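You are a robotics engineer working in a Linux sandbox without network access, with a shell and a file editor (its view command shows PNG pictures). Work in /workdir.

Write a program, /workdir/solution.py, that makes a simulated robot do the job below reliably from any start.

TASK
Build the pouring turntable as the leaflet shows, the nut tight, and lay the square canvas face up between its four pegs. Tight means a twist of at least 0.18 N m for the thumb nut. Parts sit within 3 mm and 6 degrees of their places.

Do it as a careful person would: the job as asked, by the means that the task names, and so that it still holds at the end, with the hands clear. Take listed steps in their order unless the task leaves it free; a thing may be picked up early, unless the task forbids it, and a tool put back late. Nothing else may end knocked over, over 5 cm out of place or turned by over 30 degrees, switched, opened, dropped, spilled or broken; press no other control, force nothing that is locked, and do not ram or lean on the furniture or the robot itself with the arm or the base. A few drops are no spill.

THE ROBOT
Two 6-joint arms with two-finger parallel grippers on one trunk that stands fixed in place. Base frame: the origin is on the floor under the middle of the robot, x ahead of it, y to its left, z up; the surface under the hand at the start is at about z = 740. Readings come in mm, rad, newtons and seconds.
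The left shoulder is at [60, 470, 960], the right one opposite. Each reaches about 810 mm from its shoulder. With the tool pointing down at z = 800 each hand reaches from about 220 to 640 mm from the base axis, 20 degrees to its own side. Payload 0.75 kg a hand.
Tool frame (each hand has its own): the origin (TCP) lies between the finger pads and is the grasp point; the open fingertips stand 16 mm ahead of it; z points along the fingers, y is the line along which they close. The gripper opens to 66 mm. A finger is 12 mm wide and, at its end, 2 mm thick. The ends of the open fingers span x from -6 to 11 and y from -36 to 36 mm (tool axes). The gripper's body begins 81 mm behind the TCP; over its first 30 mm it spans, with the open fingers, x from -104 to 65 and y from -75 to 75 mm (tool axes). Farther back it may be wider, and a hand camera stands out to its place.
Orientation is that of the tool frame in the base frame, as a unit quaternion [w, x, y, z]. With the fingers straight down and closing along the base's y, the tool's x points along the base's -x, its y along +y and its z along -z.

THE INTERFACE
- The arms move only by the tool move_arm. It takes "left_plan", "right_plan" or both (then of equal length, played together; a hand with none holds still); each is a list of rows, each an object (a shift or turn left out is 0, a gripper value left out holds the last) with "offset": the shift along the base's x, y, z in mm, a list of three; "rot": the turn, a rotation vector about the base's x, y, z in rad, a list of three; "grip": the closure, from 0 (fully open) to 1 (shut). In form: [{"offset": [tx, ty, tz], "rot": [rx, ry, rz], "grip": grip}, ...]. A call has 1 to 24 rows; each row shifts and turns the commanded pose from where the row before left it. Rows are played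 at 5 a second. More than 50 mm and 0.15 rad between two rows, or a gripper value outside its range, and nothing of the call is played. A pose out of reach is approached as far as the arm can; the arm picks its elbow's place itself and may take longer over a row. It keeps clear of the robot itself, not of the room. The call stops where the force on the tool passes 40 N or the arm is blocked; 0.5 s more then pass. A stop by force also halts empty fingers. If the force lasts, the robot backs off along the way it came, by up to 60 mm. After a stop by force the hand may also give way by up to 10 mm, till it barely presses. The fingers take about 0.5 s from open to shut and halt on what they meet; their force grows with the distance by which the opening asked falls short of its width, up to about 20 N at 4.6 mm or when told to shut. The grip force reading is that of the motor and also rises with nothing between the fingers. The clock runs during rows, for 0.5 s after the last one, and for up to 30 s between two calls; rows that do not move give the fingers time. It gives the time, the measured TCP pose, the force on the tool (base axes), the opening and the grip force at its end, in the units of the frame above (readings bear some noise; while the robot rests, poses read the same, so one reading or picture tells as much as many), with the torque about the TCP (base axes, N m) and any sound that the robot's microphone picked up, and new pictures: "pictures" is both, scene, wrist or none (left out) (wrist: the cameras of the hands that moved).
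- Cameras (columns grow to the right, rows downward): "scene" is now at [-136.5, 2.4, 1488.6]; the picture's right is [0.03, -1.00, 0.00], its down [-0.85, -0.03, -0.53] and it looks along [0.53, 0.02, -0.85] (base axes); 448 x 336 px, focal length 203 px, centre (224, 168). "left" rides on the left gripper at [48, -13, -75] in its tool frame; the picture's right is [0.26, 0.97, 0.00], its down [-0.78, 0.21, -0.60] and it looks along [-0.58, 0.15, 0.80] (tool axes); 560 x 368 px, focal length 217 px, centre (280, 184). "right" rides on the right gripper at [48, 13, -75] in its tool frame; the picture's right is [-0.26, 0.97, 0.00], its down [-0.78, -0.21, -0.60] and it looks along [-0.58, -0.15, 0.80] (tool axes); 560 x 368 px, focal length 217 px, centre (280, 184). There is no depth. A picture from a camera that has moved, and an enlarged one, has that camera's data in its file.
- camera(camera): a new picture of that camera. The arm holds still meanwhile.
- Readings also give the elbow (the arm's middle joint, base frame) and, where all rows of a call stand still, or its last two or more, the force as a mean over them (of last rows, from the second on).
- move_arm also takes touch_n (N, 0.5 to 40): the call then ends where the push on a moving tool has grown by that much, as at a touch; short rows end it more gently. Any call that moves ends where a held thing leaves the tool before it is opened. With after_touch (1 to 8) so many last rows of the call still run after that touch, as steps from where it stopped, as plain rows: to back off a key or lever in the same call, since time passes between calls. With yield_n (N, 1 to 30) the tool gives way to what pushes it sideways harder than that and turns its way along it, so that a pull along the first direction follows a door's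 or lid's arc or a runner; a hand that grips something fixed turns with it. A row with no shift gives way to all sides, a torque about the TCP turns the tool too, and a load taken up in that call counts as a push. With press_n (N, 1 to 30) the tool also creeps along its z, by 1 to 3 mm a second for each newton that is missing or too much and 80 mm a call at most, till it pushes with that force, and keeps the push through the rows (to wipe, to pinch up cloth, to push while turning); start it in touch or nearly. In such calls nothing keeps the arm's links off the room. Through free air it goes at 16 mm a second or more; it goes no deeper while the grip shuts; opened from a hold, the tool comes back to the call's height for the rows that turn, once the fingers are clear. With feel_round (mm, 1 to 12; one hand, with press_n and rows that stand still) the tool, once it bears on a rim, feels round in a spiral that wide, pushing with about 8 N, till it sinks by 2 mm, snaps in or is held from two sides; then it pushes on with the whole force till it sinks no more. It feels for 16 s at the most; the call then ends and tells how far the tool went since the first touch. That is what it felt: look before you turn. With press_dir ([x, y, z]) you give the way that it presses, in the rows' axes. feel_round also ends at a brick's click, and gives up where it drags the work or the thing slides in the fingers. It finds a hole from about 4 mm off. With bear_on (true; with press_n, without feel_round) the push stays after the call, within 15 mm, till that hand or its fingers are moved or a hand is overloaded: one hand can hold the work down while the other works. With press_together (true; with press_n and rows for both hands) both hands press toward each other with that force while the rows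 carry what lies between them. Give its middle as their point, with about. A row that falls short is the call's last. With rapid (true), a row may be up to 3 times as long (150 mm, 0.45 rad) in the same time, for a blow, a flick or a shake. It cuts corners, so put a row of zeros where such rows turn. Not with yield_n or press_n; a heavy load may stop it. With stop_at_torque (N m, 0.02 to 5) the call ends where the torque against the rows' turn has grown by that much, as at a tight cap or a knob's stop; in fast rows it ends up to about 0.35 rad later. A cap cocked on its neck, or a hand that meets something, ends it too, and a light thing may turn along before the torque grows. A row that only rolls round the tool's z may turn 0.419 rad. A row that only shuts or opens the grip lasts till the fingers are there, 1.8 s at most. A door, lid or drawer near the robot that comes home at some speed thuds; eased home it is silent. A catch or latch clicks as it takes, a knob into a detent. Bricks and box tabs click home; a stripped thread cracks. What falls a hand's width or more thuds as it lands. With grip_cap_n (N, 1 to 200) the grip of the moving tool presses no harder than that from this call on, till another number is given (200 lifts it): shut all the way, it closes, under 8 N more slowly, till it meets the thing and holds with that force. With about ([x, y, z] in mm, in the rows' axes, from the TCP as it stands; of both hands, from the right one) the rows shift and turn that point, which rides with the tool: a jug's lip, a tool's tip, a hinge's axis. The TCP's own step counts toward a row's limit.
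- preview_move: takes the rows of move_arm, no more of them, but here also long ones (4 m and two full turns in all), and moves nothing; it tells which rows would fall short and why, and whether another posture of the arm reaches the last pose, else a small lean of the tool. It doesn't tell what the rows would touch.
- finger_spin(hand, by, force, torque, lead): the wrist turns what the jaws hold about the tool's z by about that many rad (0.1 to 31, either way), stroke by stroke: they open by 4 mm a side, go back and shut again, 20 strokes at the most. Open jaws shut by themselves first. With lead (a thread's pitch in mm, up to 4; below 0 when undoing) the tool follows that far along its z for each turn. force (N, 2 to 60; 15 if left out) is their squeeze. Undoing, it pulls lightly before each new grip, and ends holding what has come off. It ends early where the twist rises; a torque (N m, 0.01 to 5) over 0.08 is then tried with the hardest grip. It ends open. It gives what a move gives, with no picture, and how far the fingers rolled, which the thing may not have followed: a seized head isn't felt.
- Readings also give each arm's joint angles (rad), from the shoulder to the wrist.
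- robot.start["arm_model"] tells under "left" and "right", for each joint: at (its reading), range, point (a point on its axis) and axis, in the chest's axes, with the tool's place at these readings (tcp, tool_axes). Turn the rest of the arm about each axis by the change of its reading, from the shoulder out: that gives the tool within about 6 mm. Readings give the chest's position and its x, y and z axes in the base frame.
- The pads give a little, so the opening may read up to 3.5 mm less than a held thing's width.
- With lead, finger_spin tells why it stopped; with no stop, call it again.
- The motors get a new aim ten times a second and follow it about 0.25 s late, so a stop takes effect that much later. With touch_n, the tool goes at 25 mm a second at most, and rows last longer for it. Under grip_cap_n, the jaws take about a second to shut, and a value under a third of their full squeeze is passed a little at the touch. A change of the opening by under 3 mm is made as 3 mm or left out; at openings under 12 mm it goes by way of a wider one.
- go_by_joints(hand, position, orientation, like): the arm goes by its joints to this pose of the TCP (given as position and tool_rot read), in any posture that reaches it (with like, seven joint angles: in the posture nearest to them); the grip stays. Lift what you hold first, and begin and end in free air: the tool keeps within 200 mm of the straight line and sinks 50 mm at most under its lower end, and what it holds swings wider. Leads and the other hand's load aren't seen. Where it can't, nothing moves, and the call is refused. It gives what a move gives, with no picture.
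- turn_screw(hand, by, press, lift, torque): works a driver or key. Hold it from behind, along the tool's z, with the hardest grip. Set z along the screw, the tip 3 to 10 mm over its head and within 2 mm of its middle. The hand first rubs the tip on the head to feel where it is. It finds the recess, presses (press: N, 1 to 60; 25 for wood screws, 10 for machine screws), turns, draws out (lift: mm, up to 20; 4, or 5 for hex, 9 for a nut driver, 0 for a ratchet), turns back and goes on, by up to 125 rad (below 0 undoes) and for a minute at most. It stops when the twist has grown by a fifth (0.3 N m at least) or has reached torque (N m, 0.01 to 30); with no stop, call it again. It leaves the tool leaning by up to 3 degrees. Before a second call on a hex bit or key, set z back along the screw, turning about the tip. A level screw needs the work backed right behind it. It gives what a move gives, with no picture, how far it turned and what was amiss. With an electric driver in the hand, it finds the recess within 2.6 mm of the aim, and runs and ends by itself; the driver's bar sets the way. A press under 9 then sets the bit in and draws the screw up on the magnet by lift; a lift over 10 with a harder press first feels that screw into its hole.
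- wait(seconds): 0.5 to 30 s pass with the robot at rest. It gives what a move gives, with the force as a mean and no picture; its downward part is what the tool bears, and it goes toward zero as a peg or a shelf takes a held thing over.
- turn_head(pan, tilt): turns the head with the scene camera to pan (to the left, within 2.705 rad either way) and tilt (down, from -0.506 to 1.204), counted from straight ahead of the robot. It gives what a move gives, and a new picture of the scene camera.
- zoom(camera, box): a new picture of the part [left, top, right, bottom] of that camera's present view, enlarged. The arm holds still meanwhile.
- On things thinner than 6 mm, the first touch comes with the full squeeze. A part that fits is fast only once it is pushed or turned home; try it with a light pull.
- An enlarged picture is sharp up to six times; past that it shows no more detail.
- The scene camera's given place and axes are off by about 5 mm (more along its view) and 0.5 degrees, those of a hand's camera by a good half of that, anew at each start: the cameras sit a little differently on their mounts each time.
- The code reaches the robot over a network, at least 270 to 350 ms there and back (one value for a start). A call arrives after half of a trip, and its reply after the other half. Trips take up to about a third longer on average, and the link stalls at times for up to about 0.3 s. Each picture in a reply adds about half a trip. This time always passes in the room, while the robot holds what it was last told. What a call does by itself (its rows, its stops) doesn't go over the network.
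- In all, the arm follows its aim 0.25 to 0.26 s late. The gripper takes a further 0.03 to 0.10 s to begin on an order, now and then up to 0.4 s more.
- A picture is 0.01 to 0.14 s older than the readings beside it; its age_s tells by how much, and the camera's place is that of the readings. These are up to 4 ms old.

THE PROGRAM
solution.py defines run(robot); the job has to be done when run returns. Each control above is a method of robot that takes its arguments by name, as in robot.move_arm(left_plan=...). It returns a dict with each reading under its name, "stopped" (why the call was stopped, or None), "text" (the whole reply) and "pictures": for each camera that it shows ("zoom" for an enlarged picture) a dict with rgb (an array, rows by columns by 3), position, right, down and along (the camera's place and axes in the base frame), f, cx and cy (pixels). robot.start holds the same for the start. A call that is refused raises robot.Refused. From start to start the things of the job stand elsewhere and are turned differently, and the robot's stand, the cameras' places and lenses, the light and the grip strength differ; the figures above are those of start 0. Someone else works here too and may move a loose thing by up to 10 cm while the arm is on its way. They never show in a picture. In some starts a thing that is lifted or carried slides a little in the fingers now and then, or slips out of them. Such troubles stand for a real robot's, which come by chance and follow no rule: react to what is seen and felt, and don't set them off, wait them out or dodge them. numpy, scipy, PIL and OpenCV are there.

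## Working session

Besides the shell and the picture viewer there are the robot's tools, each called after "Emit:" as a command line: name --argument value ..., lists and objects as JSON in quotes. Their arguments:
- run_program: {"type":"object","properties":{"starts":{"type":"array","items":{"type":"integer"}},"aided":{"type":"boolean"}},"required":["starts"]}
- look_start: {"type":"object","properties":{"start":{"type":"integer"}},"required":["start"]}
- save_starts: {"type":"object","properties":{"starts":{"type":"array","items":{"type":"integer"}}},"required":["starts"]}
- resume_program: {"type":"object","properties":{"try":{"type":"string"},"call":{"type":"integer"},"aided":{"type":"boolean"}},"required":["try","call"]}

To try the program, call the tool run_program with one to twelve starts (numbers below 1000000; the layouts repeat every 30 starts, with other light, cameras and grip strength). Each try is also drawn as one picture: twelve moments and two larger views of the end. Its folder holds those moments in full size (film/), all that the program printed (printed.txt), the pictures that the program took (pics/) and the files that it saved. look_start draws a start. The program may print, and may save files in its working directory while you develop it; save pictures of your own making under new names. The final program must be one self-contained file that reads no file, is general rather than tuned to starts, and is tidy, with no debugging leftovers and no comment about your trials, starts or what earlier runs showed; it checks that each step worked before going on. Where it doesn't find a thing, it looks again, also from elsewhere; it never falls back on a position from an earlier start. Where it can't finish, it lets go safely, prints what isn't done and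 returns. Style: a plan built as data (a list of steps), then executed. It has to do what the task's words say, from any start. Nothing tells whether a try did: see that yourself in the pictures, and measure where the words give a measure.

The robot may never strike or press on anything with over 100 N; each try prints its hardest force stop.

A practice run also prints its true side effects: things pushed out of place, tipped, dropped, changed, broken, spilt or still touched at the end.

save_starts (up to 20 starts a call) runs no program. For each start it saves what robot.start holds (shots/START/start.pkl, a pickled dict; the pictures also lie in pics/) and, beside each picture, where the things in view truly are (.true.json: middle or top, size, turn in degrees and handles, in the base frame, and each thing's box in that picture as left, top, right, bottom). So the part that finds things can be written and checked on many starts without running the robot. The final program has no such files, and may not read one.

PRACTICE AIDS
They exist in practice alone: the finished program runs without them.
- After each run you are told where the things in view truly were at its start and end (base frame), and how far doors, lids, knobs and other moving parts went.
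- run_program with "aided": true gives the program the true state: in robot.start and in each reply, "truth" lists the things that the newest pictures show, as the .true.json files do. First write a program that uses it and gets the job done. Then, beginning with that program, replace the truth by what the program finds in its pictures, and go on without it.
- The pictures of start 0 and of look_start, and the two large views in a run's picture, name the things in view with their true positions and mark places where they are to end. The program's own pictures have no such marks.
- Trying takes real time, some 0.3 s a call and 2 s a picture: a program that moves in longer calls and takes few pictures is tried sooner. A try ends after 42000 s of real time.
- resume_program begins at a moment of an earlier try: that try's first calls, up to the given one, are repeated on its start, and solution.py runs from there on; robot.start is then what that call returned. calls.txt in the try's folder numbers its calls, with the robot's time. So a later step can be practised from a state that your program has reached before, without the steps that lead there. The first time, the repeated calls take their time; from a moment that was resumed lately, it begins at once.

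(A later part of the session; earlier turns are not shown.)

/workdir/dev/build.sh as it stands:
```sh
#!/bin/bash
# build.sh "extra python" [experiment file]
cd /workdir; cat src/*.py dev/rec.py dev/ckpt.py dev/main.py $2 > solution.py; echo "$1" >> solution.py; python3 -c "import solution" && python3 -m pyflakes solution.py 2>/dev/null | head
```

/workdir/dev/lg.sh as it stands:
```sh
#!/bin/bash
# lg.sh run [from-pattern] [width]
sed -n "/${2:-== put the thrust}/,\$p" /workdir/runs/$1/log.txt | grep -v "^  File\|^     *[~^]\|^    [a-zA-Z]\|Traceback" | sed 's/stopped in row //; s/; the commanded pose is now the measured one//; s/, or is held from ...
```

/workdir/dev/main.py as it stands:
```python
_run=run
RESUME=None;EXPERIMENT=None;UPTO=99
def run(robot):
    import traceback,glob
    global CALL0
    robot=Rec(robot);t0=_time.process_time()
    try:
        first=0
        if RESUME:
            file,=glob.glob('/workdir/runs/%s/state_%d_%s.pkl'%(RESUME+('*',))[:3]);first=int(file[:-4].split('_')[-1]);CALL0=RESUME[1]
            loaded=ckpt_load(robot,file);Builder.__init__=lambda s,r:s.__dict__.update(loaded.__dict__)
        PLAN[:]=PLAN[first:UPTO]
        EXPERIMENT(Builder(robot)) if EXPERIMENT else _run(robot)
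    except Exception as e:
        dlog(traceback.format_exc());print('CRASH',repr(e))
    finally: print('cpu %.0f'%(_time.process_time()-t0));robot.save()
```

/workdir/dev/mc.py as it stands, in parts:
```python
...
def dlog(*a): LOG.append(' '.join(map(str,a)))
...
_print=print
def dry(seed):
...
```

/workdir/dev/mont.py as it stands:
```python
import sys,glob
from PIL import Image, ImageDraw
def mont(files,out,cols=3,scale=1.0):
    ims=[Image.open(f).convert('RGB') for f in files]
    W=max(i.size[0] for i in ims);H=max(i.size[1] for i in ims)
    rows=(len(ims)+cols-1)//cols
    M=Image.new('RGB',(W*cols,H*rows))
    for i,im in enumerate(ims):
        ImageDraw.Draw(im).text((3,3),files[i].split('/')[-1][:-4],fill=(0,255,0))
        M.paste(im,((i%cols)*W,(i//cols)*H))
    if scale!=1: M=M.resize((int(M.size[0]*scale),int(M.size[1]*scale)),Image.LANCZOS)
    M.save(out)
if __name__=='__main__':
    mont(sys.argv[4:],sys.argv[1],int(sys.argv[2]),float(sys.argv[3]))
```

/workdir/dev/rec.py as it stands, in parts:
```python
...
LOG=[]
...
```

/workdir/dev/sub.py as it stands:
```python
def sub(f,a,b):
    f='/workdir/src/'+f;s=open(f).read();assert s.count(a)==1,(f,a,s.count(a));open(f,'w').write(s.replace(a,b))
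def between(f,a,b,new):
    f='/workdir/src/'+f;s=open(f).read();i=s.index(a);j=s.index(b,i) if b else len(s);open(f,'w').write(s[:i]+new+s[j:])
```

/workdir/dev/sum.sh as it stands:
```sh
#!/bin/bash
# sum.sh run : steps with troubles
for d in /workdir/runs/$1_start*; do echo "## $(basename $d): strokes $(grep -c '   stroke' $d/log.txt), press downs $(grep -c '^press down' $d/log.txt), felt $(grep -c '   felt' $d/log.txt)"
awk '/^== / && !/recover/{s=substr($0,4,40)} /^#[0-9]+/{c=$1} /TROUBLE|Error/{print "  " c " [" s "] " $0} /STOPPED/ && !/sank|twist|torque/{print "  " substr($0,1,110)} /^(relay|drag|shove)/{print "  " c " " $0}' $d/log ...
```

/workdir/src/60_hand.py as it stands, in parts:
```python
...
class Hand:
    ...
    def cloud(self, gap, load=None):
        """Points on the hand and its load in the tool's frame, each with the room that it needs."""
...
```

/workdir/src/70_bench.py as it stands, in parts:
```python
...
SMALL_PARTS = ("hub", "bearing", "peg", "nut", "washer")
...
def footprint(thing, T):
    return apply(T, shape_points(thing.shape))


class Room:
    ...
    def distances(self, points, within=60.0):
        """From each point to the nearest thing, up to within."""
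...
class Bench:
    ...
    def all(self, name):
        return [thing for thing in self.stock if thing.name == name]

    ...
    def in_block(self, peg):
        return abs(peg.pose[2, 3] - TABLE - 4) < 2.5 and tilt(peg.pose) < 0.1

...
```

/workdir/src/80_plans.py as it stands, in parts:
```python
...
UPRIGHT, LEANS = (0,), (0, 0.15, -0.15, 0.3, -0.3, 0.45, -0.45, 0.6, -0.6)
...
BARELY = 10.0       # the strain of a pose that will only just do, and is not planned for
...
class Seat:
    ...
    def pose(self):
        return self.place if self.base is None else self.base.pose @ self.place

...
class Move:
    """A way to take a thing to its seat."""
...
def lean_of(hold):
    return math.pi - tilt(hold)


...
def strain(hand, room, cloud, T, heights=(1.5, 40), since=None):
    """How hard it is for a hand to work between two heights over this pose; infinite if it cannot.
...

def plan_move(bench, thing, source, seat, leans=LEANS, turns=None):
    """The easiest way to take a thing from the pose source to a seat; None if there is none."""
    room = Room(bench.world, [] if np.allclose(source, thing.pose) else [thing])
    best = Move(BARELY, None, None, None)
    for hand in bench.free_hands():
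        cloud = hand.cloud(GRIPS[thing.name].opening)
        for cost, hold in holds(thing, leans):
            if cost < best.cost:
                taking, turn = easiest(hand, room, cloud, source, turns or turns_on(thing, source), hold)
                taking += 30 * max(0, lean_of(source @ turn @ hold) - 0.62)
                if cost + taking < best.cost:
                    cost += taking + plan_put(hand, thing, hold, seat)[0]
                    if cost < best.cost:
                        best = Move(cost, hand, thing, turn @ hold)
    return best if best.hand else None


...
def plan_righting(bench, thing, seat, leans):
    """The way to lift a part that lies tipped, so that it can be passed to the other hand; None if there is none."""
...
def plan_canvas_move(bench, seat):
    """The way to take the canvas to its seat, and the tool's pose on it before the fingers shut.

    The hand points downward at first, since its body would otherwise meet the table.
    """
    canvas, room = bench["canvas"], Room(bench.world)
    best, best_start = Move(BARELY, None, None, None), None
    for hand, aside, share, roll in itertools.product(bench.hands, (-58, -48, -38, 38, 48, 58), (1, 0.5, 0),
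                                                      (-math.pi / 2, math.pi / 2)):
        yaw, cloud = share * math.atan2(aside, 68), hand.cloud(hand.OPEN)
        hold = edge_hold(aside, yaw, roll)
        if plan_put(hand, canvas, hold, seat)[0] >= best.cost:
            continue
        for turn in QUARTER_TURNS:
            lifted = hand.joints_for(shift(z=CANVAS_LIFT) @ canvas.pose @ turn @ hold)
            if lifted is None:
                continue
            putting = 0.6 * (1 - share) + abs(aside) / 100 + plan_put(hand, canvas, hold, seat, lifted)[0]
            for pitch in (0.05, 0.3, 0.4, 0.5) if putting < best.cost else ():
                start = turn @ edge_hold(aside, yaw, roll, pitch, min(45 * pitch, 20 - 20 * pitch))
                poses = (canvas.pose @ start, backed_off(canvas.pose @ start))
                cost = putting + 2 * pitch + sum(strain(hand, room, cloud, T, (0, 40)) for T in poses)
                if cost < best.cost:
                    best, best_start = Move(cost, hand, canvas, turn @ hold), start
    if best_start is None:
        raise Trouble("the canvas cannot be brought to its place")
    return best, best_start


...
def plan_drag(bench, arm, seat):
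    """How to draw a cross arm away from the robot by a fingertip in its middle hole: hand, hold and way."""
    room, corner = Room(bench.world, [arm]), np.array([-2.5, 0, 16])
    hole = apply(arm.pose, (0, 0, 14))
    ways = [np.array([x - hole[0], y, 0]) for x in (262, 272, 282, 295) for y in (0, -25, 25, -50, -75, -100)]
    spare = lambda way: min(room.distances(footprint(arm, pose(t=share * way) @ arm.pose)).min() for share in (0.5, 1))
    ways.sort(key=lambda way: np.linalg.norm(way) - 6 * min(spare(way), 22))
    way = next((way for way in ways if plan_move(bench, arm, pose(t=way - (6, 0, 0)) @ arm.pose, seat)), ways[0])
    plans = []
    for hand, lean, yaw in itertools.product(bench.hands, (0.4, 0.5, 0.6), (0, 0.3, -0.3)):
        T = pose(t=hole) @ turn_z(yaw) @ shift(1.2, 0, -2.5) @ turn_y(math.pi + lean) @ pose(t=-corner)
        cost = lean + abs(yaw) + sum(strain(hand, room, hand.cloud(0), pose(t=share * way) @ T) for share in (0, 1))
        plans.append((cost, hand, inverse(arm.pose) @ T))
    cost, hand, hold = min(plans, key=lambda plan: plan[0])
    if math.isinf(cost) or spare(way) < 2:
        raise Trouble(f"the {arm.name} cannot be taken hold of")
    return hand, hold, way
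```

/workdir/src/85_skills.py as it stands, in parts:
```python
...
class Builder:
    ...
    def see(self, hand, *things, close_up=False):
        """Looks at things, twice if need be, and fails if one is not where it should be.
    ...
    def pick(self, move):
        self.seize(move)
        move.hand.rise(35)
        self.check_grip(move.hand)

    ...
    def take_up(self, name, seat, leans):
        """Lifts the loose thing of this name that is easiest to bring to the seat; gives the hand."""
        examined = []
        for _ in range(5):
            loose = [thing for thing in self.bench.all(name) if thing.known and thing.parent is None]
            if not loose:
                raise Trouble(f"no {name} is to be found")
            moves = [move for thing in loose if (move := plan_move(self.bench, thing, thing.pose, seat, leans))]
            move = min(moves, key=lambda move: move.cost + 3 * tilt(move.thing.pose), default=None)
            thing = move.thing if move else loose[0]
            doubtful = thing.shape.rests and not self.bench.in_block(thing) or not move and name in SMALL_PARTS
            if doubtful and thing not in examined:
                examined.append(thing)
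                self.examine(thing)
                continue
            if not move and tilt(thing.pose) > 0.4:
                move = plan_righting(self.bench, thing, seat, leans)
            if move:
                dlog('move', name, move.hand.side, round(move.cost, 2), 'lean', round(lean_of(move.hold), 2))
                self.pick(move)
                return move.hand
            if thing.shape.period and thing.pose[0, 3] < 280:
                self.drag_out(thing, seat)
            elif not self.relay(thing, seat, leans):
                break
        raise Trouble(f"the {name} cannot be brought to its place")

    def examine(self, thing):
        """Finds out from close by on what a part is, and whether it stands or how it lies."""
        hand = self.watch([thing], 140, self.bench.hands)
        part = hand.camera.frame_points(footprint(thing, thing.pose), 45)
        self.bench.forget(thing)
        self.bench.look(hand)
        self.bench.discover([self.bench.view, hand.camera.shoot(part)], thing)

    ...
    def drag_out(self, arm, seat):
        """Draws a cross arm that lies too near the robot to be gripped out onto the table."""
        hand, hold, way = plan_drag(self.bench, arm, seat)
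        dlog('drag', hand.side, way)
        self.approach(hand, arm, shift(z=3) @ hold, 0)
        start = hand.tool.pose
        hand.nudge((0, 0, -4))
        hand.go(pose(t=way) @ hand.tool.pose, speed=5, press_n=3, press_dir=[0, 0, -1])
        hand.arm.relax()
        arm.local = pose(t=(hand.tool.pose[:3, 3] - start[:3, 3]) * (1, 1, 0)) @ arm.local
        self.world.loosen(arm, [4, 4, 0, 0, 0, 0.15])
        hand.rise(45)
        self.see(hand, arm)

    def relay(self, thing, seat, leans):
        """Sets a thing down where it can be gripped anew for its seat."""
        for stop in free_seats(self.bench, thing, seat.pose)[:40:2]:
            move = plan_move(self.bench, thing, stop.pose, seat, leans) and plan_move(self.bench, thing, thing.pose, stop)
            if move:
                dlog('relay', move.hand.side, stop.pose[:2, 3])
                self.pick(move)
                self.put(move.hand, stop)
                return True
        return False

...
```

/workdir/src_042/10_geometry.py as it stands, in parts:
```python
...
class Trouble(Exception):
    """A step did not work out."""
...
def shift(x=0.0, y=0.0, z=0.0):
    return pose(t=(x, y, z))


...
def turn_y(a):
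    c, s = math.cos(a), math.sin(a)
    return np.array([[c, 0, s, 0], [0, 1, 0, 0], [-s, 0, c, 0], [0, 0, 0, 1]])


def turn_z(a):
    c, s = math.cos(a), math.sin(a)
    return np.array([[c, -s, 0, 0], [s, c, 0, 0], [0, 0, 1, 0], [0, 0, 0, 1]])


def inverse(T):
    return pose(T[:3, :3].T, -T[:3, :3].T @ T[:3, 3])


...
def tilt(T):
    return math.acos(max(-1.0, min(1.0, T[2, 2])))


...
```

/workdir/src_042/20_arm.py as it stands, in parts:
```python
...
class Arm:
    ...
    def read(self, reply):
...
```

```bash
cd /workdir; cat > /tmp/p.py <<'E'
exec(open('/workdir/dev/sub.py').read())
between('80_plans.py','''    ways = [np.array([x - hole[0]''','','''    spare = lambda way: min(room.distances(footprint(arm, pose(t=share * way) @ arm.pose)).min() for share in (0.5, 1))
    ways = [np.array([x - hole[0], y, 0]) for x in (262, 272, 282, 295) for y in (0, -25, 25, -50, -75, -100, -130)]
    best, plan = math.inf, None
    for way in (way for way in ways if spare(way) > 2):
        pulling = np.linalg.norm(way) / 20 - 0.3 * min(spare(way), 22)
        if pulling < best and not plan_move(bench, arm, pose(t=way - (6, 0, 0)) @ arm.pose, seat):
            pulling += BARELY
        for hand, lean, yaw in itertools.product(bench.hands, (0.4, 0.5, 0.6, 0.3), (0, 0.3, -0.3, 0.6, -0.6)):
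            cost = pulling + abs(yaw) + max(lean - 0.4, 10 * (0.4 - lean))
            if cost < best:
                T = pose(t=hole) @ turn_z(yaw) @ shift(1.2, 0, -2.5) @ turn_y(math.pi + lean) @ pose(t=-corner)
                cost += sum(strain(hand, room, hand.cloud(0), pose(t=share * way) @ T) for share in (0, 0.5, 1))
                if cost < best:
                    best, plan = cost, (hand, inverse(arm.pose) @ T, way)
    if plan is None:
        raise Trouble(f"the {arm.name} cannot be taken hold of")
    return plan


''')
sub('80_plans.py','''def plan_move(bench, thing, source, seat, leans=LEANS, turns=None):''','''def plan_move(bench, thing, source, seat, leans=LEANS, turns=None, limit=BARELY):''')
sub('80_plans.py','''    best = Move(BARELY, None, None, None)
    for hand in bench.free''','''    best = Move(limit, None, None, None)
    for hand in bench.free''')
sub('80_plans.py','''best, best_start = Move(BARELY, None, None, None), None''','''best, best_start = Move(math.inf, None, None, None), None''')
between('85_skills.py','''        examined = []
''','''    def examine''','''        examined, limit = [], BARELY
        for _ in range(6):
            loose = [thing for thing in self.bench.all(name) if thing.known and thing.parent is None]
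            if not loose:
                raise Trouble(f"no {name} is to be found")
            moves = [plan_move(self.bench, thing, thing.pose, seat, leans, limit=limit) for thing in loose]
            move = min(filter(None, moves), key=lambda move: move.cost + 3 * tilt(move.thing.pose), default=None)
            thing = move.thing if move else loose[0]
            doubtful = thing.shape.rests and not self.bench.in_block(thing) or not move and name in SMALL_PARTS
            if doubtful and thing not in examined:
                examined.append(thing)
                self.examine(thing)
                continue
            if not move and tilt(thing.pose) > 0.4:
                move = plan_righting(self.bench, thing, seat, leans)
            if move:
                dlog('move', name, move.hand.side, round(move.cost, 2), 'lean', round(lean_of(move.hold), 2))
                self.pick(move)
                return move.hand
            if limit > BARELY:
                break
            if not (self.drag_out(thing, seat) or self.relay(thing, seat, leans)):
                limit = 3 * BARELY
        raise Trouble(f"the {name} cannot be brought to its place")

''')
sub('85_skills.py','''        """Draws a cross arm that lies too near the robot to be gripped out onto the table."""
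        hand, hold, way = plan_drag(self.bench, arm, seat)
''','''        """Draws a cross arm that lies too near the robot to be gripped out onto the table, if it can."""
        drag = arm.shape.period and arm.pose[0, 3] < 280 and plan_drag(self.bench, arm, seat)
        if not drag:
            return False
        hand, hold, way = drag
''')
sub('85_skills.py','''        self.see(hand, arm)

    def relay''','''        self.see(hand, arm)
        return True

    def relay''')
sub('85_skills.py','''"""Sets a thing down where it can be gripped anew for its seat."""''','''"""Sets a thing down where it can be gripped anew for its seat, if it can."""''')
sub('80_plans.py','''    if plan is None:
        raise Trouble(f"the {arm.name} cannot be taken hold of")
    return plan''','''    return plan''')
sub('80_plans.py','''by a fingertip in its middle hole: hand, hold and way."""''','''by a fingertip in its middle hole: hand, hold and way, or None."""''')
E
python3 /tmp/p.py; cat > /tmp/d.py <<'E'
__name__='x'
exec(open('/workdir/dev/mc.py').read())
for s in sys.argv[1:]: dry(int(s));_print('    ',[l for l in LOG if l.startswith(('drag','canvas','move bl','move pi','move be'))])
E
(python3 /tmp/d.py 8 11 55 106 113 172 0 1 3 > /tmp/mc1 & python3 /tmp/d.py 27 60 71 > /tmp/mc2; wait); cat /tmp/mc1 /tmp/mc2 | cut -c1-300
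```

```text
8  ok 6s ['shove', 'drag'] []
     ['move bearing left 1.24 lean 0.3', 'move blue arm right 1.16 lean 0.15', 'drag right [ 55.4 -25.    0. ]', 'move pink arm right 1.6 lean 0.0', 'canvas left 2.18 [-68.  48.  22.] [ 0.96 -0.   -0.3 ]']
11 blue arm ok 7s ['shove', 'drag'] []
     ['move bearing left 1.29 lean 0.3', 'move blue arm right 1.15 lean 0.15', 'drag right [ 46.31 -25.     0.  ]', 'move pink arm right 1.64 lean 0.0', 'canvas left 2.0 [-38.  -68.   18.5] [ 0.43  0.77 -0.48]']
55 bearing ok 7s ['shove', 'drag'] []
     ['move bearing left 1.99 lean 0.45', 'move blue arm right 1.18 lean 0.15', 'drag right [ 44.56 -25.     0.  ]', 'move pink arm right 2.2 lean 0.3', 'canvas left 2.14 [-58. -68.  22.] [ 0.62  0.73 -0.3 ]']
106  ok 7s ['shove', 'drag'] []
     ['move bearing left 1.6 lean 0.3', 'move blue arm right 1.12 lean 0.15', 'drag right [ 58.73 -25.     0.  ]', 'move pink arm right 1.54 lean 0.0', 'canvas left 1.93 [-68.  38.  22.] [ 0.92 -0.24 -0.3 ]']
113 foot ok 6s ['shove', 'drag'] []
     ['move bearing right 2.59 lean 0.45', 'move blue arm right 1.31 lean 0.0', 'drag right [ 25.72 -25.     0.  ]', 'move pink arm right 1.67 lean 0.0', 'canvas left 3.01 [-58.   68.   18.5] [ 0.57 -0.67 -0.48]']
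172  ok 7s ['shove', 'drag'] []
     ['move bearing left 2.46 lean 0.45', 'move blue arm right 1.31 lean 0.0', 'drag right [ 39.94 -25.     0.  ]', 'move pink arm right 4.98 lean 0.0', 'canvas left 1.46 [-68.   38.   20.5] [ 0.8  -0.45 -0.39]']
0  ok 6s ['shove', 'drag'] []
     ['move bearing left 1.92 lean 0.3', 'move blue arm right 1.22 lean 0.15', 'drag right [57.72  0.    0.  ]', 'move pink arm right 1.88 lean 0.0', 'canvas left 2.56 [-68.   48.   18.5] [ 0.72 -0.51 -0.48]']
1 blue arm ok 5s ['shove', 'drag'] []
     ['move bearing left 1.67 lean 0.3', 'move blue arm right 1.35 lean 0.3', 'drag right [44.3  0.   0. ]', 'move pink arm right 1.41 lean 0.3', 'canvas left 1.5 [-68. -38.  22.] [ 0.92  0.24 -0.3 ]']
3 bearing ok 6s ['shove', 'drag'] []
     ['move bearing left 1.55 lean 0.3', 'move blue arm right 1.17 lean 0.15', 'drag right [44.63  0.    0.  ]', 'move pink arm right 1.58 lean 0.0', 'canvas left 1.71 [-48. -68.  22.] [ 0.29  0.91 -0.3 ]']
27 hub ok 12s ['shove', 'drag'] []
     ['move bearing left 13.42 lean 0.45', 'move blue arm right 1.13 lean 0.15', 'drag right [35.92  0.    0.  ]', 'move pink arm right 1.68 lean 0.0', 'canvas left 1.35 [-68.  38.  22.] [ 0.83 -0.47 -0.3 ]']
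60  ok 4s [] []
     ['move bearing right 2.16 lean 0.45', 'move blue arm right 1.55 lean 0.3', 'move pink arm right 3.02 lean 0.0', 'canvas left 13.47 [-68. -48.  22.] [ 0.96 -0.   -0.3 ]']
71 blue arm ok 7s ['shove'] []
     ['move bearing left 1.2 lean 0.3', 'move blue arm right 12.16 lean 0.15', 'move pink arm right 1.83 lean 0.0', 'canvas left 2.11 [-68. -48.  22.] [ 0.96 -0.   -0.3 ]']
```

```bash
cd /workdir; dev/build.sh ""; cp -r src src_046; (nohup python3 dev/mc.py 200 450 > /tmp/mc3 2>&1 &)
```

```text
(no output)
```

Emit:
run_program --starts '[12,16,17,18,19,3]' --aided true

```text
start 12: the program ran to its end; ended at 1212 s after 747 calls; force stops 0; side effects: none; picture: runs/047_start12/film.png
truly, at the start (base frame, mm): spindle foot middle [400.0, 47.0, 771.0], turned -21.0 degrees; thrust bearing middle [457.0, 222.0, 745.0], turned -163.0 degrees; turntable hub middle [304.0, 372.0, 765.0], turned -102.0 degrees; blue cross arm middle [369.0, -205.0, 747.0], turned -86.0 degrees; pink cross arm middle [306.0, -162.0, 747.0], turned -93.0 degrees; canvas peg middle [432.0, -90.0, 763.0], turned -86.0 degrees; canvas peg middle [436.0, -145.0, 763.0], turned -86.0 degrees; canvas peg middle [439.0, -200.0, 763.0], turned -86.0 degrees; canvas peg middle [538.0, -274.0, 759.0], turned 168.0 degrees; square blank canvas middle [570.0, 248.0, 788.0], turned -109.0 degrees; thumb nut middle [536.0, -126.0, 753.0], turned 87.0 degrees; peg block middle [437.0, -173.0, 748.0], turned -86.0 degrees; washer board middle [556.0, -98.0, 748.0], turned -76.0 degrees
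truly, at the end (base frame, mm): spindle foot middle [298.0, 43.0, 771.0], turned -16.0 degrees; thrust bearing middle [298.0, 43.0, 775.0], turned 23.0 degrees; turntable hub middle [298.0, 43.0, 806.0], turned 47.0 degrees; blue cross arm middle [298.0, 44.0, 816.0], turned 19.0 degrees; pink cross arm middle [298.0, 44.0, 816.0], turned 109.0 degrees; steel washer middle [298.0, 44.0, 824.0], turned -16.0 degrees; canvas peg middle [272.0, 121.0, 830.0], turned -95.0 degrees; canvas peg middle [221.0, 17.0, 830.0], turned -51.0 degrees; canvas peg middle [325.0, -34.0, 830.0], turned -54.0 degrees; canvas peg middle [376.0, 70.0, 830.0], turned 157.0 degrees; square blank canvas middle [298.0, 43.0, 844.0], turned -161.0 degrees; thumb nut middle [298.0, 43.0, 830.0], turned 166.0 degrees; peg block middle [436.0, -175.0, 748.0], turned -85.0 degrees; canvas stand block middle [572.0, 245.0, 760.0], turned -108.0 degrees
Trying to put the pink arm across it: the pink arm is not where it should be.
The nut is tight at 0.31 N m.
The turntable is built and the canvas lies on it.
cpu 49

start 16: the program ran to its end; ended at 1242 s after 740 calls; force stops 0; side effects: none; picture: runs/047_start16/film.png
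truly, at the start (base frame, mm): spindle foot middle [438.0, 41.0, 771.0], turned 113.0 degrees; thrust bearing middle [310.0, 199.0, 745.0], turned -71.0 degrees; turntable hub middle [263.0, 110.0, 765.0], turned 96.0 degrees; blue cross arm middle [301.0, -158.0, 747.0], turned -89.0 degrees; pink cross arm middle [234.0, -163.0, 747.0], turned -89.0 degrees; canvas peg middle [358.0, -104.0, 763.0], turned -87.0 degrees; canvas peg middle [361.0, -159.0, 763.0], turned -87.0 degrees; canvas peg middle [364.0, -214.0, 763.0], turned -87.0 degrees; canvas peg middle [237.0, -364.0, 759.0], turned 98.0 degrees; square blank canvas middle [439.0, 270.0, 788.0], turned -102.0 degrees; thumb nut middle [509.0, -191.0, 753.0], turned -84.0 degrees; peg block middle [362.0, -186.0, 748.0], turned -87.0 degrees; washer board middle [507.0, -166.0, 748.0], turned -84.0 degrees; canvas stand block middle [439.0, 270.0, 760.0], turned -102.0 degrees
truly, at the end (base frame, mm): spindle foot middle [296.0, 44.0, 771.0], turned 107.0 degrees; blue cross arm middle [297.0, 44.0, 816.0], turned -7.0 degrees; pink cross arm middle [297.0, 44.0, 816.0], turned -96.0 degrees; canvas peg middle [215.0, 54.0, 830.0], turned 38.0 degrees; canvas peg middle [378.0, 33.0, 830.0], turned 86.0 degrees; canvas peg middle [287.0, -38.0, 830.0], turned -47.0 degrees; canvas peg middle [372.0, 76.0, 754.0], turned 74.0 degrees; square blank canvas middle [439.0, 270.0, 788.0], turned -102.0 degrees; thumb nut middle [296.0, 44.0, 830.0], turned 12.0 degrees; canvas stand block middle [439.0, 270.0, 760.0], turned -102.0 degrees; peg block middle [361.0, -189.0, 748.0], turned -87.0 degrees; washer board middle [504.0, -161.0, 748.0], turned -84.0 degrees
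The nut is tight at 0.30 N m.
Trying to put a peg into the first hole of the blue arm: the peg is not right down.
Trying to put a peg into the second hole of the pink arm: the peg cannot be brought to its place.
Trying to put a peg into the second hole of the pink arm: the peg cannot be brought to its place.
Trying to put a peg into the second hole of the pink arm: the peg cannot be brought to its place.
Trying to put a peg into the second hole of the pink arm: the peg cannot be brought to its place.
Trying to put a peg into the second hole of the pink arm: the peg cannot be brought to its place.
Trying to put a peg into the second hole of the pink arm: the peg cannot be brought to its place.
Not done: put a peg into the second hole of the pink arm; lay the canvas between the pegs
cpu 97

start 17: the program ran to its end; ended at 1170 s after 722 calls; force stops 0; side effects: none; picture: runs/047_start17/film.png
truly, at the start (base frame, mm): spindle foot middle [327.0, -8.0, 771.0], turned -99.0 degrees; thrust bearing middle [338.0, 291.0, 745.0], turned 157.0 degrees; turntable hub middle [483.0, -50.0, 765.0], turned -133.0 degrees; blue cross arm middle [282.0, -248.0, 747.0], turned -92.0 degrees; pink cross arm middle [222.0, -259.0, 747.0], turned -95.0 degrees; steel washer middle [474.0, -142.0, 757.0], turned -110.0 degrees; canvas peg middle [350.0, -175.0, 763.0], turned -92.0 degrees; canvas peg middle [348.0, -230.0, 763.0], turned -92.0 degrees; canvas peg middle [346.0, -285.0, 763.0], turned -92.0 degrees; canvas peg middle [433.0, -396.0, 759.0], turned 1.0 degrees; square blank canvas middle [467.0, 231.0, 788.0], turned -83.0 degrees; thumb nut middle [455.0, -194.0, 753.0], turned -110.0 degrees; peg block middle [347.0, -258.0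, 748.0], turned -92.0 degrees; washer board middle [464.0, -170.0, 748.0], turned -110.0 degrees; canvas stand block middle [467.0, 231.0, 760.0], turned -83.0 degrees
truly, at the end (base frame, mm): spindle foot middle [326.0, -8.0, 771.0], turned -99.0 degrees; thrust bearing middle [327.0, -8.0, 775.0], turned 151.0 degrees; turntable hub middle [326.0, -8.0, 806.0], turned 37.0 degrees; blue cross arm middle [327.0, -7.0, 816.0], turned 118.0 degrees; pink cross arm middle [327.0, -7.0, 816.0], turned 27.0 degrees; steel washer middle [326.0, -7.0, 824.0], turned -81.0 degrees; canvas peg middle [365.0, -79.0, 830.0], turned -80.0 degrees; canvas peg middle [399.0, 31.0, 830.0], turned -6.0 degrees; canvas peg middle [254.0, -45.0, 830.0], turned -91.0 degrees; canvas peg middle [288.0, 64.0, 830.0], turned 136.0 degrees; square blank canvas middle [326.0, -7.0, 844.0], turned -152.0 degrees; thumb nut middle [327.0, -8.0, 830.0], turned 15.0 degrees; peg block middle [345.0, -260.0, 748.0], turned -92.0 degrees; canvas stand block middle [467.0, 231.0, 760.0], turned -83.0 degrees; washer board middle [462.0, -172.0, 748.0], turned -109.0 degrees
The nut is tight at 0.49 N m.
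The turntable is built and the canvas lies on it.
cpu 46

start 18: the program ran to its end; ended at 347 s after 212 calls; force stops 0; side effects: none; picture: runs/047_start18/film.png
truly, at the start (base frame, mm): spindle foot middle [371.0, 11.0, 771.0], turned -172.0 degrees; thrust bearing middle [501.0, 161.0, 745.0], turned -133.0 degrees; turntable hub middle [244.0, 105.0, 765.0], turned -113.0 degrees; blue cross arm middle [281.0, -245.0, 747.0], turned -86.0 degrees; pink cross arm middle [205.0, -166.0, 747.0], turned -85.0 degrees; steel washer middle [484.0, -154.0, 757.0], turned -67.0 degrees; canvas peg middle [349.0, -137.0, 763.0], turned -85.0 degrees; canvas peg middle [354.0, -192.0, 763.0], turned -85.0 degrees; canvas peg middle [359.0, -247.0, 763.0], turned -85.0 degrees; canvas peg middle [415.0, -392.0, 759.0], turned -105.0 degrees; square blank canvas middle [320.0, 269.0, 788.0], turned -91.0 degrees; thumb nut middle [505.0, -205.0, 753.0], turned -67.0 degrees; peg block middle [356.0, -219.0, 748.0], turned -85.0 degrees; washer board middle [496.0, -182.0, 748.0], turned -67.0 degrees; canvas stand block middle [320.0, 269.0, 760.0], turned -91.0 degrees; leaflet middle [692.0, 134.0, 873.0], turned -87.0 degrees
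truly, at the end (base frame, mm): spindle foot middle [372.0, 11.0, 771.0], turned -172.0 degrees; turntable hub middle [371.0, 12.0, 806.0], turned -24.0 degrees; blue cross arm middle [371.0, 12.0, 816.0], turned 26.0 degrees; pink cross arm middle [310.0, -55.0, 757.0], turned -172.0 degrees; steel washer middle [484.0, -154.0, 757.0], turned -67.0 degrees; canvas peg middle [349.0, -137.0, 763.0], turned -85.0 degrees; canvas peg middle [354.0, -192.0, 763.0], turned -85.0 degrees; canvas peg middle [359.0, -247.0, 763.0], turned -85.0 degrees; canvas peg middle [415.0, -392.0, 759.0], turned -105.0 degrees; square blank canvas middle [320.0, 269.0, 788.0], turned -91.0 degrees; thumb nut middle [505.0, -205.0, 753.0], turned -67.0 degrees; canvas stand block middle [320.0, 269.0, 760.0], turned -91.0 degrees; peg block middle [356.0, -219.0, 748.0], turned -85.0 degrees; washer board middle [496.0, -182.0, 748.0], turned -67.0 degrees
Trying to put the pink arm across it: the right hand was stopped: stopped in row 18 (right hand): the held thing left the tool; the commanded pose is now the measured one.
Trying to put the pink arm across it: the pink arm cannot be brought to its place.
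Trying to put the pink arm across it: the pink arm cannot be brought to its place.
Trying to put the pink arm across it: the pink arm cannot be brought to its place.
Trying to put the pink arm across it: the pink arm cannot be brought to its place.
Trying to put the pink arm across it: the pink arm cannot be brought to its place.
Not done: put the pink arm across it; put the washer on the stud; set the thumb nut on the stud; screw the thumb nut tight; put a peg into the first hole of the blue arm; put a peg into the second hole of the blue arm; put a peg into the first hole of the pink arm; put a peg into the second hole of the pink arm; lay the canvas between the pegs
cpu 36

start 19: the program ran to its end; ended at 727 s after 380 calls; force stops 0; side effects: none; picture: runs/047_start19/film.png
truly, at the start (base frame, mm): spindle foot middle [501.0, 25.0, 771.0], turned 91.0 degrees; thrust bearing middle [372.0, -14.0, 745.0], turned 75.0 degrees; turntable hub middle [252.0, 189.0, 765.0], turned -109.0 degrees; blue cross arm middle [328.0, -197.0, 747.0], turned -90.0 degrees; pink cross arm middle [272.0, -233.0, 747.0], turned -88.0 degrees; canvas peg middle [403.0, -206.0, 763.0], turned -94.0 degrees; canvas peg middle [400.0, -261.0, 763.0], turned -94.0 degrees; canvas peg middle [396.0, -315.0, 763.0], turned -94.0 degrees; canvas peg middle [393.0, -370.0, 763.0], turned -94.0 degrees; square blank canvas middle [502.0, 241.0, 788.0], turned -115.0 degrees; thumb nut middle [497.0, -233.0, 753.0], turned -77.0 degrees; peg block middle [398.0, -288.0, 748.0], turned -94.0 degrees; washer board middle [514.0, -191.0, 748.0], turned -100.0 degrees; canvas stand block middle [502.0, 241.0, 760.0], turned -115.0 degrees; leaflet middle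 [757.0, 111.0, 873.0], turned -79.0 degrees
truly, at the end (base frame, mm): spindle foot middle [360.0, 3.0, 771.0], turned 87.0 degrees; blue cross arm middle [359.0, 3.0, 816.0], turned 26.0 degrees; pink cross arm middle [359.0, 3.0, 816.0], turned 116.0 degrees; canvas peg middle [403.0, -206.0, 763.0], turned -94.0 degrees; canvas peg middle [400.0, -261.0, 763.0], turned -94.0 degrees; canvas peg middle [396.0, -315.0, 763.0], turned -94.0 degrees; canvas peg middle [393.0, -370.0, 763.0], turned -94.0 degrees; square blank canvas middle [502.0, 241.0, 788.0], turned -115.0 degrees; thumb nut middle [497.0, -232.0, 753.0], turned -77.0 degrees; peg block middle [398.0, -288.0, 748.0], turned -94.0 degrees; canvas stand block middle [502.0, 241.0, 760.0], turned -115.0 degrees; washer board middle [514.0, -191.0, 748.0], turned -100.0 degrees
Trying to put the washer on the stud: the washer is not right down.
Trying to put the washer on the stud: no washer is to be found.
Trying to put the washer on the stud: no washer is to be found.
Trying to put the washer on the stud: no washer is to be found.
Trying to put the washer on the stud: no washer is to be found.
Trying to put the washer on the stud: no washer is to be found.
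Not done: put the washer on the stud; set the thumb nut on the stud; screw the thumb nut tight; put a peg into the first hole of the blue arm; put a peg into the second hole of the blue arm; put a peg into the first hole of the pink arm; put a peg into the second hole of the pink arm; lay the canvas between the pegs
cpu 65

start 3: the program ran to its end; ended at 1099 s after 670 calls; force stops 0; side effects: none; picture: runs/047_start3/film.png
truly, at the start (base frame, mm): spindle foot middle [507.0, 0.0, 771.0], turned -178.0 degrees; thrust bearing middle [593.0, 180.0, 745.0], turned -141.0 degrees; turntable hub middle [275.0, 92.0, 765.0], turned -22.0 degrees; blue cross arm middle [312.0, -251.0, 747.0], turned 91.0 degrees; pink cross arm middle [253.0, -190.0, 747.0], turned -88.0 degrees; steel washer middle [561.0, -141.0, 757.0], turned -122.0 degrees; canvas peg middle [388.0, -108.0, 763.0], turned -90.0 degrees; canvas peg middle [388.0, -163.0, 763.0], turned -90.0 degrees; canvas peg middle [388.0, -218.0, 763.0], turned -90.0 degrees; canvas peg middle [508.0, -278.0, 759.0], turned 54.0 degrees; square blank canvas middle [419.0, 258.0, 788.0], turned -79.0 degrees; thumb nut middle [548.0, -204.0, 753.0], turned -61.0 degrees; canvas stand block middle [419.0, 258.0, 760.0], turned -79.0 degrees; peg block middle [388.0, -190.0, 748.0], turned -90.0 degrees; washer board middle [545.0, -167.0, 748.0], turned -122.0 degrees; leaflet middle [759.0, 111.0, 873.0], turned -87.0 degrees
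truly, at the end (base frame, mm): spindle foot middle [320.0, 27.0, 771.0], turned -178.0 degrees; turntable hub middle [320.0, 27.0, 806.0], turned -25.0 degrees; blue cross arm middle [320.0, 27.0, 816.0], turned -156.0 degrees; pink cross arm middle [320.0, 27.0, 816.0], turned -65.0 degrees; steel washer middle [320.0, 27.0, 824.0], turned -62.0 degrees; canvas peg middle [286.0, 101.0, 830.0], turned -126.0 degrees; canvas peg middle [354.0, -47.0, 830.0], turned -81.0 degrees; canvas peg middle [245.0, -7.0, 830.0], turned -48.0 degrees; canvas peg middle [394.0, 60.0, 830.0], turned 20.0 degrees; square blank canvas middle [319.0, 27.0, 844.0], turned -66.0 degrees; canvas stand block middle [419.0, 258.0, 760.0], turned -79.0 degrees; peg block middle [386.0, -193.0, 748.0], turned -90.0 degrees; washer board middle [548.0, -169.0, 748.0], turned -116.0 degrees
The nut is tight at 0.27 N m.
The turntable is built and the canvas lies on it.
cpu 46
```

```bash
cd /workdir; dev/sum.sh 047 8; dev/lg.sh 047_start16 "== put a peg into the first hole of the blue" 230 | head -48
```

```text
## 047_start12: strokes 9, press downs 2, felt 1
  #99 shove left [-107.69   -6.55    0.  ]
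  #168 [put the pink arm across it pink arm] !! TROUBLE the pink arm is not where it should be
## 047_start16: strokes 8, press downs 1, felt 2
  #109 shove left [-148.15   -1.88    0.  ]
  #171 drag right [28.03  0.    0.  ]
  #529 [put a peg into the first hole of the blu] !! TROUBLE the peg is not right down
  #669 [put a peg into the second hole of the pi] !! TROUBLE the peg cannot be brought to its place
  #681 [put a peg into the second hole of the pi] !! TROUBLE the peg cannot be brought to its place
  #694 [put a peg into the second hole of the pi] !! TROUBLE the peg cannot be brought to its place
  #707 [put a peg into the second hole of the pi] !! TROUBLE the peg cannot be brought to its place
  #720 [put a peg into the second hole of the pi] !! TROUBLE the peg cannot be brought to its place
## 047_start17: strokes 11, press downs 0, felt 4
  #144 drag right [40.53  0.    0.  ]
## 047_start18: strokes 0, press downs 0, felt 1
  #149 drag right [62.31  0.    0.  ]
  #178 STOPPED stopped in row 18 (right hand): the held thing left the tool; the commanded pose is now the measu
  #178 [put the pink arm across it pink arm] !! TROUBLE the right hand was stopped: stopped in row 18 (right hand): the held thing left the tool; the commanded pose is now the measured one
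  #185 [put the pink arm across it pink arm] !! TROUBLE the pink arm cannot be brought to its place
  #191 [put the pink arm across it pink arm] !! TROUBLE the pink arm cannot be brought to its place
  #197 [put the pink arm across it pink arm] !! TROUBLE the pink arm cannot be brought to its place
  #203 [put the pink arm across it pink arm] !! TROUBLE the pink arm cannot be brought to its place
  #209 [put the pink arm across it pink arm] !! TROUBLE the pink arm cannot be brought to its place
## 047_start19: strokes 0, press downs 1, felt 0
  #102 shove left [-134.64  -19.19    0.  ]
  #250 [put the washer on the stud washer] !! TROUBLE the washer is not right down
  #275 [put the washer on the stud washer] !! TROUBLE no washer is to be found
  #300 [put the washer on the stud washer] !! TROUBLE no washer is to be found
  #325 [put the washer on the stud washer] !! TROUBLE no washer is to be found
  #350 [put the washer on the stud washer] !! TROUBLE no washer is to be found
  #375 [put the washer on the stud washer] !! TROUBLE no washer is to be found
## 047_start3: strokes 8, press downs 0, felt 3
  #98 shove right [-188.76   25.93    0.  ]
== put a peg into the first hole of the blue arm peg
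#466 pic75 right: 
  merit 0.73 tilt 0
  discover peg [ 238. -363.  740.] (1.3,1.4,-0.1) (0, 0):0.73 (0, 1):0.40 (0, 2):0.28 (0, 3):0.47
move peg right 1.32 lean 0.45
#470 pic77 right: *peg 0.72/0.5(1.3,1.3,-0.1)
#474 pic78 right: *peg 0.75/0.4(1.3,1.3,-0.1)
#483 pic79 right: pink arm 0.71/5.1, *foot 0.55/0.9(1.8,1.0,0.2), *blue arm! 0.19/0.4(0.3,2.8,-0.4), *peg 0.75/2.0(0.6,1.6,-0.6)
#486 pic80 right: pink arm 0.73/4.2, *foot 0.57/0.8(1.8,0.9,0.3), *blue arm! 0.16/0.7(0.3,2.7,-0.4), *peg 0.73/0.4(1.1,1.5,-0.6)
   lower 2 | 11.7 e1.1 F2 | 11.6 e0.8 F2 | 10.4 e1.8 F4 | 8.5 e1.6 F4 | 7.4 e0.7 F4 | 6.5 e2.0 F9
   felt [1.39 1.37 7.02]
   lower 2 | 6.6 e3.2 F3 | 6.4 e3.9 F6
   push [ 3.5  -1.32  7.41] [ 0.9 -3.7 29.2]
#510 pic81 right: peg 0.50/3.8, *foot 0.66/0.9(1.7,0.9,0.3), *blue arm 0.71/3.1(1.2,2.1,-0.3)
#511 pic82 right: blue arm 0.56/3.1, foot 0.52/1.9(1.7,1.0,0.3), *peg! 0.23/1.5(-0.9,2.7,0.1)
   gauge peg [0. 0. 0. 0. 0.] NONE peg:[358, -104, 763] y-87 t0 peg:[361, -159, 763] y-87 t0 peg:[364, -214, 763] y-87 t0 peg:[386, 66, 838] y-32 t48
press down
#516 pic83 left: peg! 0.19/0.4, *foot 0.53/1.3(1.6,1.0,0.3), *blue arm 0.56/1.8(1.3,1.4,-0.3)
#519 pic84 left: peg! 0.21/0.9, *foot 0.55/0.9(1.7,1.0,0.3), *blue arm 0.70/2.1(1.3,1.3,-0.3)
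   push [-15.28  16.2  -47.22] [ 1.9 -0.8  1.6]
#528 pic85 left: pink arm! 0.12/0.4, hub! 0.15/0.2, peg! 0.13/0.9, *foot 0.36/0.4(1.7,0.9,0.3), *blue arm 0.69/2.6(1.3,2.1,-0.3)
#529 pic86 left: *peg! 0.03/0.0(3.0,-47.0,77.6)
   gauge peg [0. 0. 0. 0. 0.] NONE peg:[358, -104, 763] y-87 t0 peg:[361, -159, 763] y-87 t0 peg:[364, -214, 763] y-87 t0 peg:[372, 76, 754] y74 t127
!! TROUBLE the peg is not right down
== recover
#538 pic90 scene: foot 0.68/0.3(1.8,0.7,0.3)
#538 pic90 scene: foot 0.60/1.0(2.0,0.3,0.3)
#538 pic90 scene: 
  merit 0.51 tilt 128
  discover peg [361.  74. 769.] (0.8,0.2,0.5) (0, 0):0.47 (0, 1):0.46 (0, 2):0.47 (0, 3):0.51 (16, 1):0.42 (16, 0):0.70 (15, 0):0.36 (15, 1):0.47 (15, 2):0.41 (15, 3):0.39 (83, 0):0.43 (83, 1):0.40 (83, 2):0.34 (83, 3):0.47
== put a peg into the first hole of the blue arm peg
move peg right 1.22 lean 0.3
#540 pic91 right: *peg 0.70/1.3(2.0,0.5,0.2)
#544 pic92 right: *peg 0.68/1.3(2.2,0.4,0.1)
#552 pic93 right: pink arm 0.84/4.1, *foot 0.57/0.9(2.4,0.4,0.1), *blue arm 0.74/1.1(2.0,1.2,-0.5), *peg 0.61/1.5(1.3,1.7,0.8)
#557 pic94 right: *foot 0.60/0.6(1.9,0.6,0.2), *blue arm 0.70/1.0(1.5,1.3,-0.5), *peg 0.62/0.3(0.8,1.9,0.2)
   lower 4 | 16.4 e1.5 F2 | 15.4 e0.9 F1 | 15.2 e1.0 F3 | 14.2 e1.5 F4 | 11.9 e0.7 F2 | 8.8 e0.6 F4 | 6.6 e0.8 F4 | 3.6 e0.8 F5 | 2.0 e1.3 F6 | -0.1 e0.9 F6
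   push [-1.12  0.33 -2.48] [ 1.8  0.  27.4]
#584 pic95 right: *foot 0.62/0.4(1.3,0.2,0.3), *blue arm 0.77/1.2(0.7,-0.1,-0.3)
#585 pic96 right: foot 0.42/1.5(0.1,0.4,0.3), peg 0.40/3.3, *peg 0.64/0.9(-1.1,1.3,1.7)
   gauge peg [0.64 0.64 0.64 0.64 0.37] [-0.25 -0.14  1.19] (-1.2,1.4,1.6)
== put a peg into the second hole of the blue arm peg
move peg right 0.97 lean 0.0
#588 pic97 right: foot 0.43/1.5(0.3,0.5,0.3), *peg 0.68/1.0(0.7,1.4,-0.1)
#592 pic98 right: foot 0.42/0.5(0.3,0.5,0.3), *peg 0.61/0.7(0.6,1.2,-0.1)
#598 pic99 right: pink arm 0.77/3.0, *foot 0.63/0.7(0.3,0.5,0.3), *blue arm 0.73/1.8(-0.3,0.4,-0.3), *peg 0.63/1.1(-1.6,1.3,-1.0)
#601 pic100 right: *foot 0.53/1.0(0.3,0.4,0.3), *blue arm 0.68/1.1(-0.3,0.4,-0.3), *peg 0.60/0.6(-1.7,0.8,-1.3)
   lower 3 | 12.8 e2.1 F2 | 9.7 e0.7 F1 | 7.8 e0.9 F2 | 5.9 e2.3 F4 | 3.3 e3.8 F6 | 0.5 e3.5 F6
```

```bash
cd /workdir; d=runs/047_start16; grep -n -B14 "== put a peg into the first hole of the blue" $d/log.txt | head -16 | cut -c1-220; python3 dev/mont.py /tmp/m.png 2 1 $d/ov074.jpg $d/ov079.jpg $d/ov080.jpg $d/ov081.jpg
```

```text
151-   nut [-0.05  0.09  4.36] hub:[296, 44, 807] y82 t1 blue arm:[297, 44, 816] y24 t1 nut:[296, 44, 834] y123 t1 tool [ 2.29 -0.71 27.99] friction 0.09
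152-   stroke 24.5 tool [296.5  46.8 846.6] | 0.07 g24.1
153-#388 pic70 left: blue arm 0.67/3.1, hub! 0.28/0.4, *foot 0.55/2.1(1.8,1.0,-0.1), *nut 0.62/2.9(1.2,1.0,-0.6)
154-   nut [-0.22  0.13  3.34] hub:[296, 44, 807] y-19 t2 blue arm:[297, 45, 816] y23 t2 nut:[296, 45, 834] y167 t2 tool [-2.72  0.24 20.16] friction 0.06
155-   stroke 24.5 tool [296.59  47.62 845.33] | 0.03 g24.5
156-#403 pic71 left: blue arm 0.67/4.5, *foot 0.50/1.3(1.7,1.0,-0.1), *nut 0.78/2.9(1.3,0.6,-0.8)
157-   nut [0.08 0.09 2.13] hub:[296, 45, 807] y-24 t3 blue arm:[296, 45, 817] y24 t3 nut:[296, 46, 833] y-148 t3 tool [ 1.77 -4.76 29.44] friction 0.13
158-   stroke 24.5 tool [296.58  48.05 844.  ] | -0.02 g24.1 | 0.09 g24.1 | 0.06 g24.5 | 0.11 g24.5 | 0.01 g24.5 | 0.07 g24.5 | 0.07 g24.5 | 0.06 g24.1 | -0.01 g24.1 | 0.02 g24.1 | 0.08 g24.5 | 0.04 g24.5 | 0.05 g24.5
159-#430 pic72 left: blue arm 0.68/3.8, *foot 0.48/1.7(1.6,1.0,-0.1), *nut 0.74/2.5(1.3,0.9,-0.9)
160-   nut [0.19 0.13 1.06] hub:[296, 45, 808] y-26 t4 blue arm:[296, 45, 817] y23 t4 nut:[296, 46, 832] y-100 t4 tool [ 3.04 -5.3  31.79] friction 0.14
161-   stroke 24.5 tool [296.8   48.15 839.62] | 0.05 g24.5 | 0.06 g24.5 | 0.02 g24.5 | 0.09 g24.5 | 0.09 g24.5 | 0.09 g24.5 | 0.06 g24.5 | 0.23 g24.1 | 0.23 g24.1 | 0.31 g24.1 | 0.30 g24.5
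162-#455 pic73 left: blue arm 0.67/3.2, *foot 0.59/1.2(1.8,0.9,0.2), *hub! 0.00/0.0(1.7,1.0,-1.7)
163-#456 pic74 left: blue arm 0.64/4.3, foot 0.58/1.3(1.9,0.9,0.2), *nut 0.61/0.8(0.8,0.9,-0.9)
164-   gauge nut [0.61 0.6  0.6 ] [-0.33  0.47  0.07] (0.8,0.4,-1.6)
165:== put a peg into the first hole of the blue arm peg
--
```

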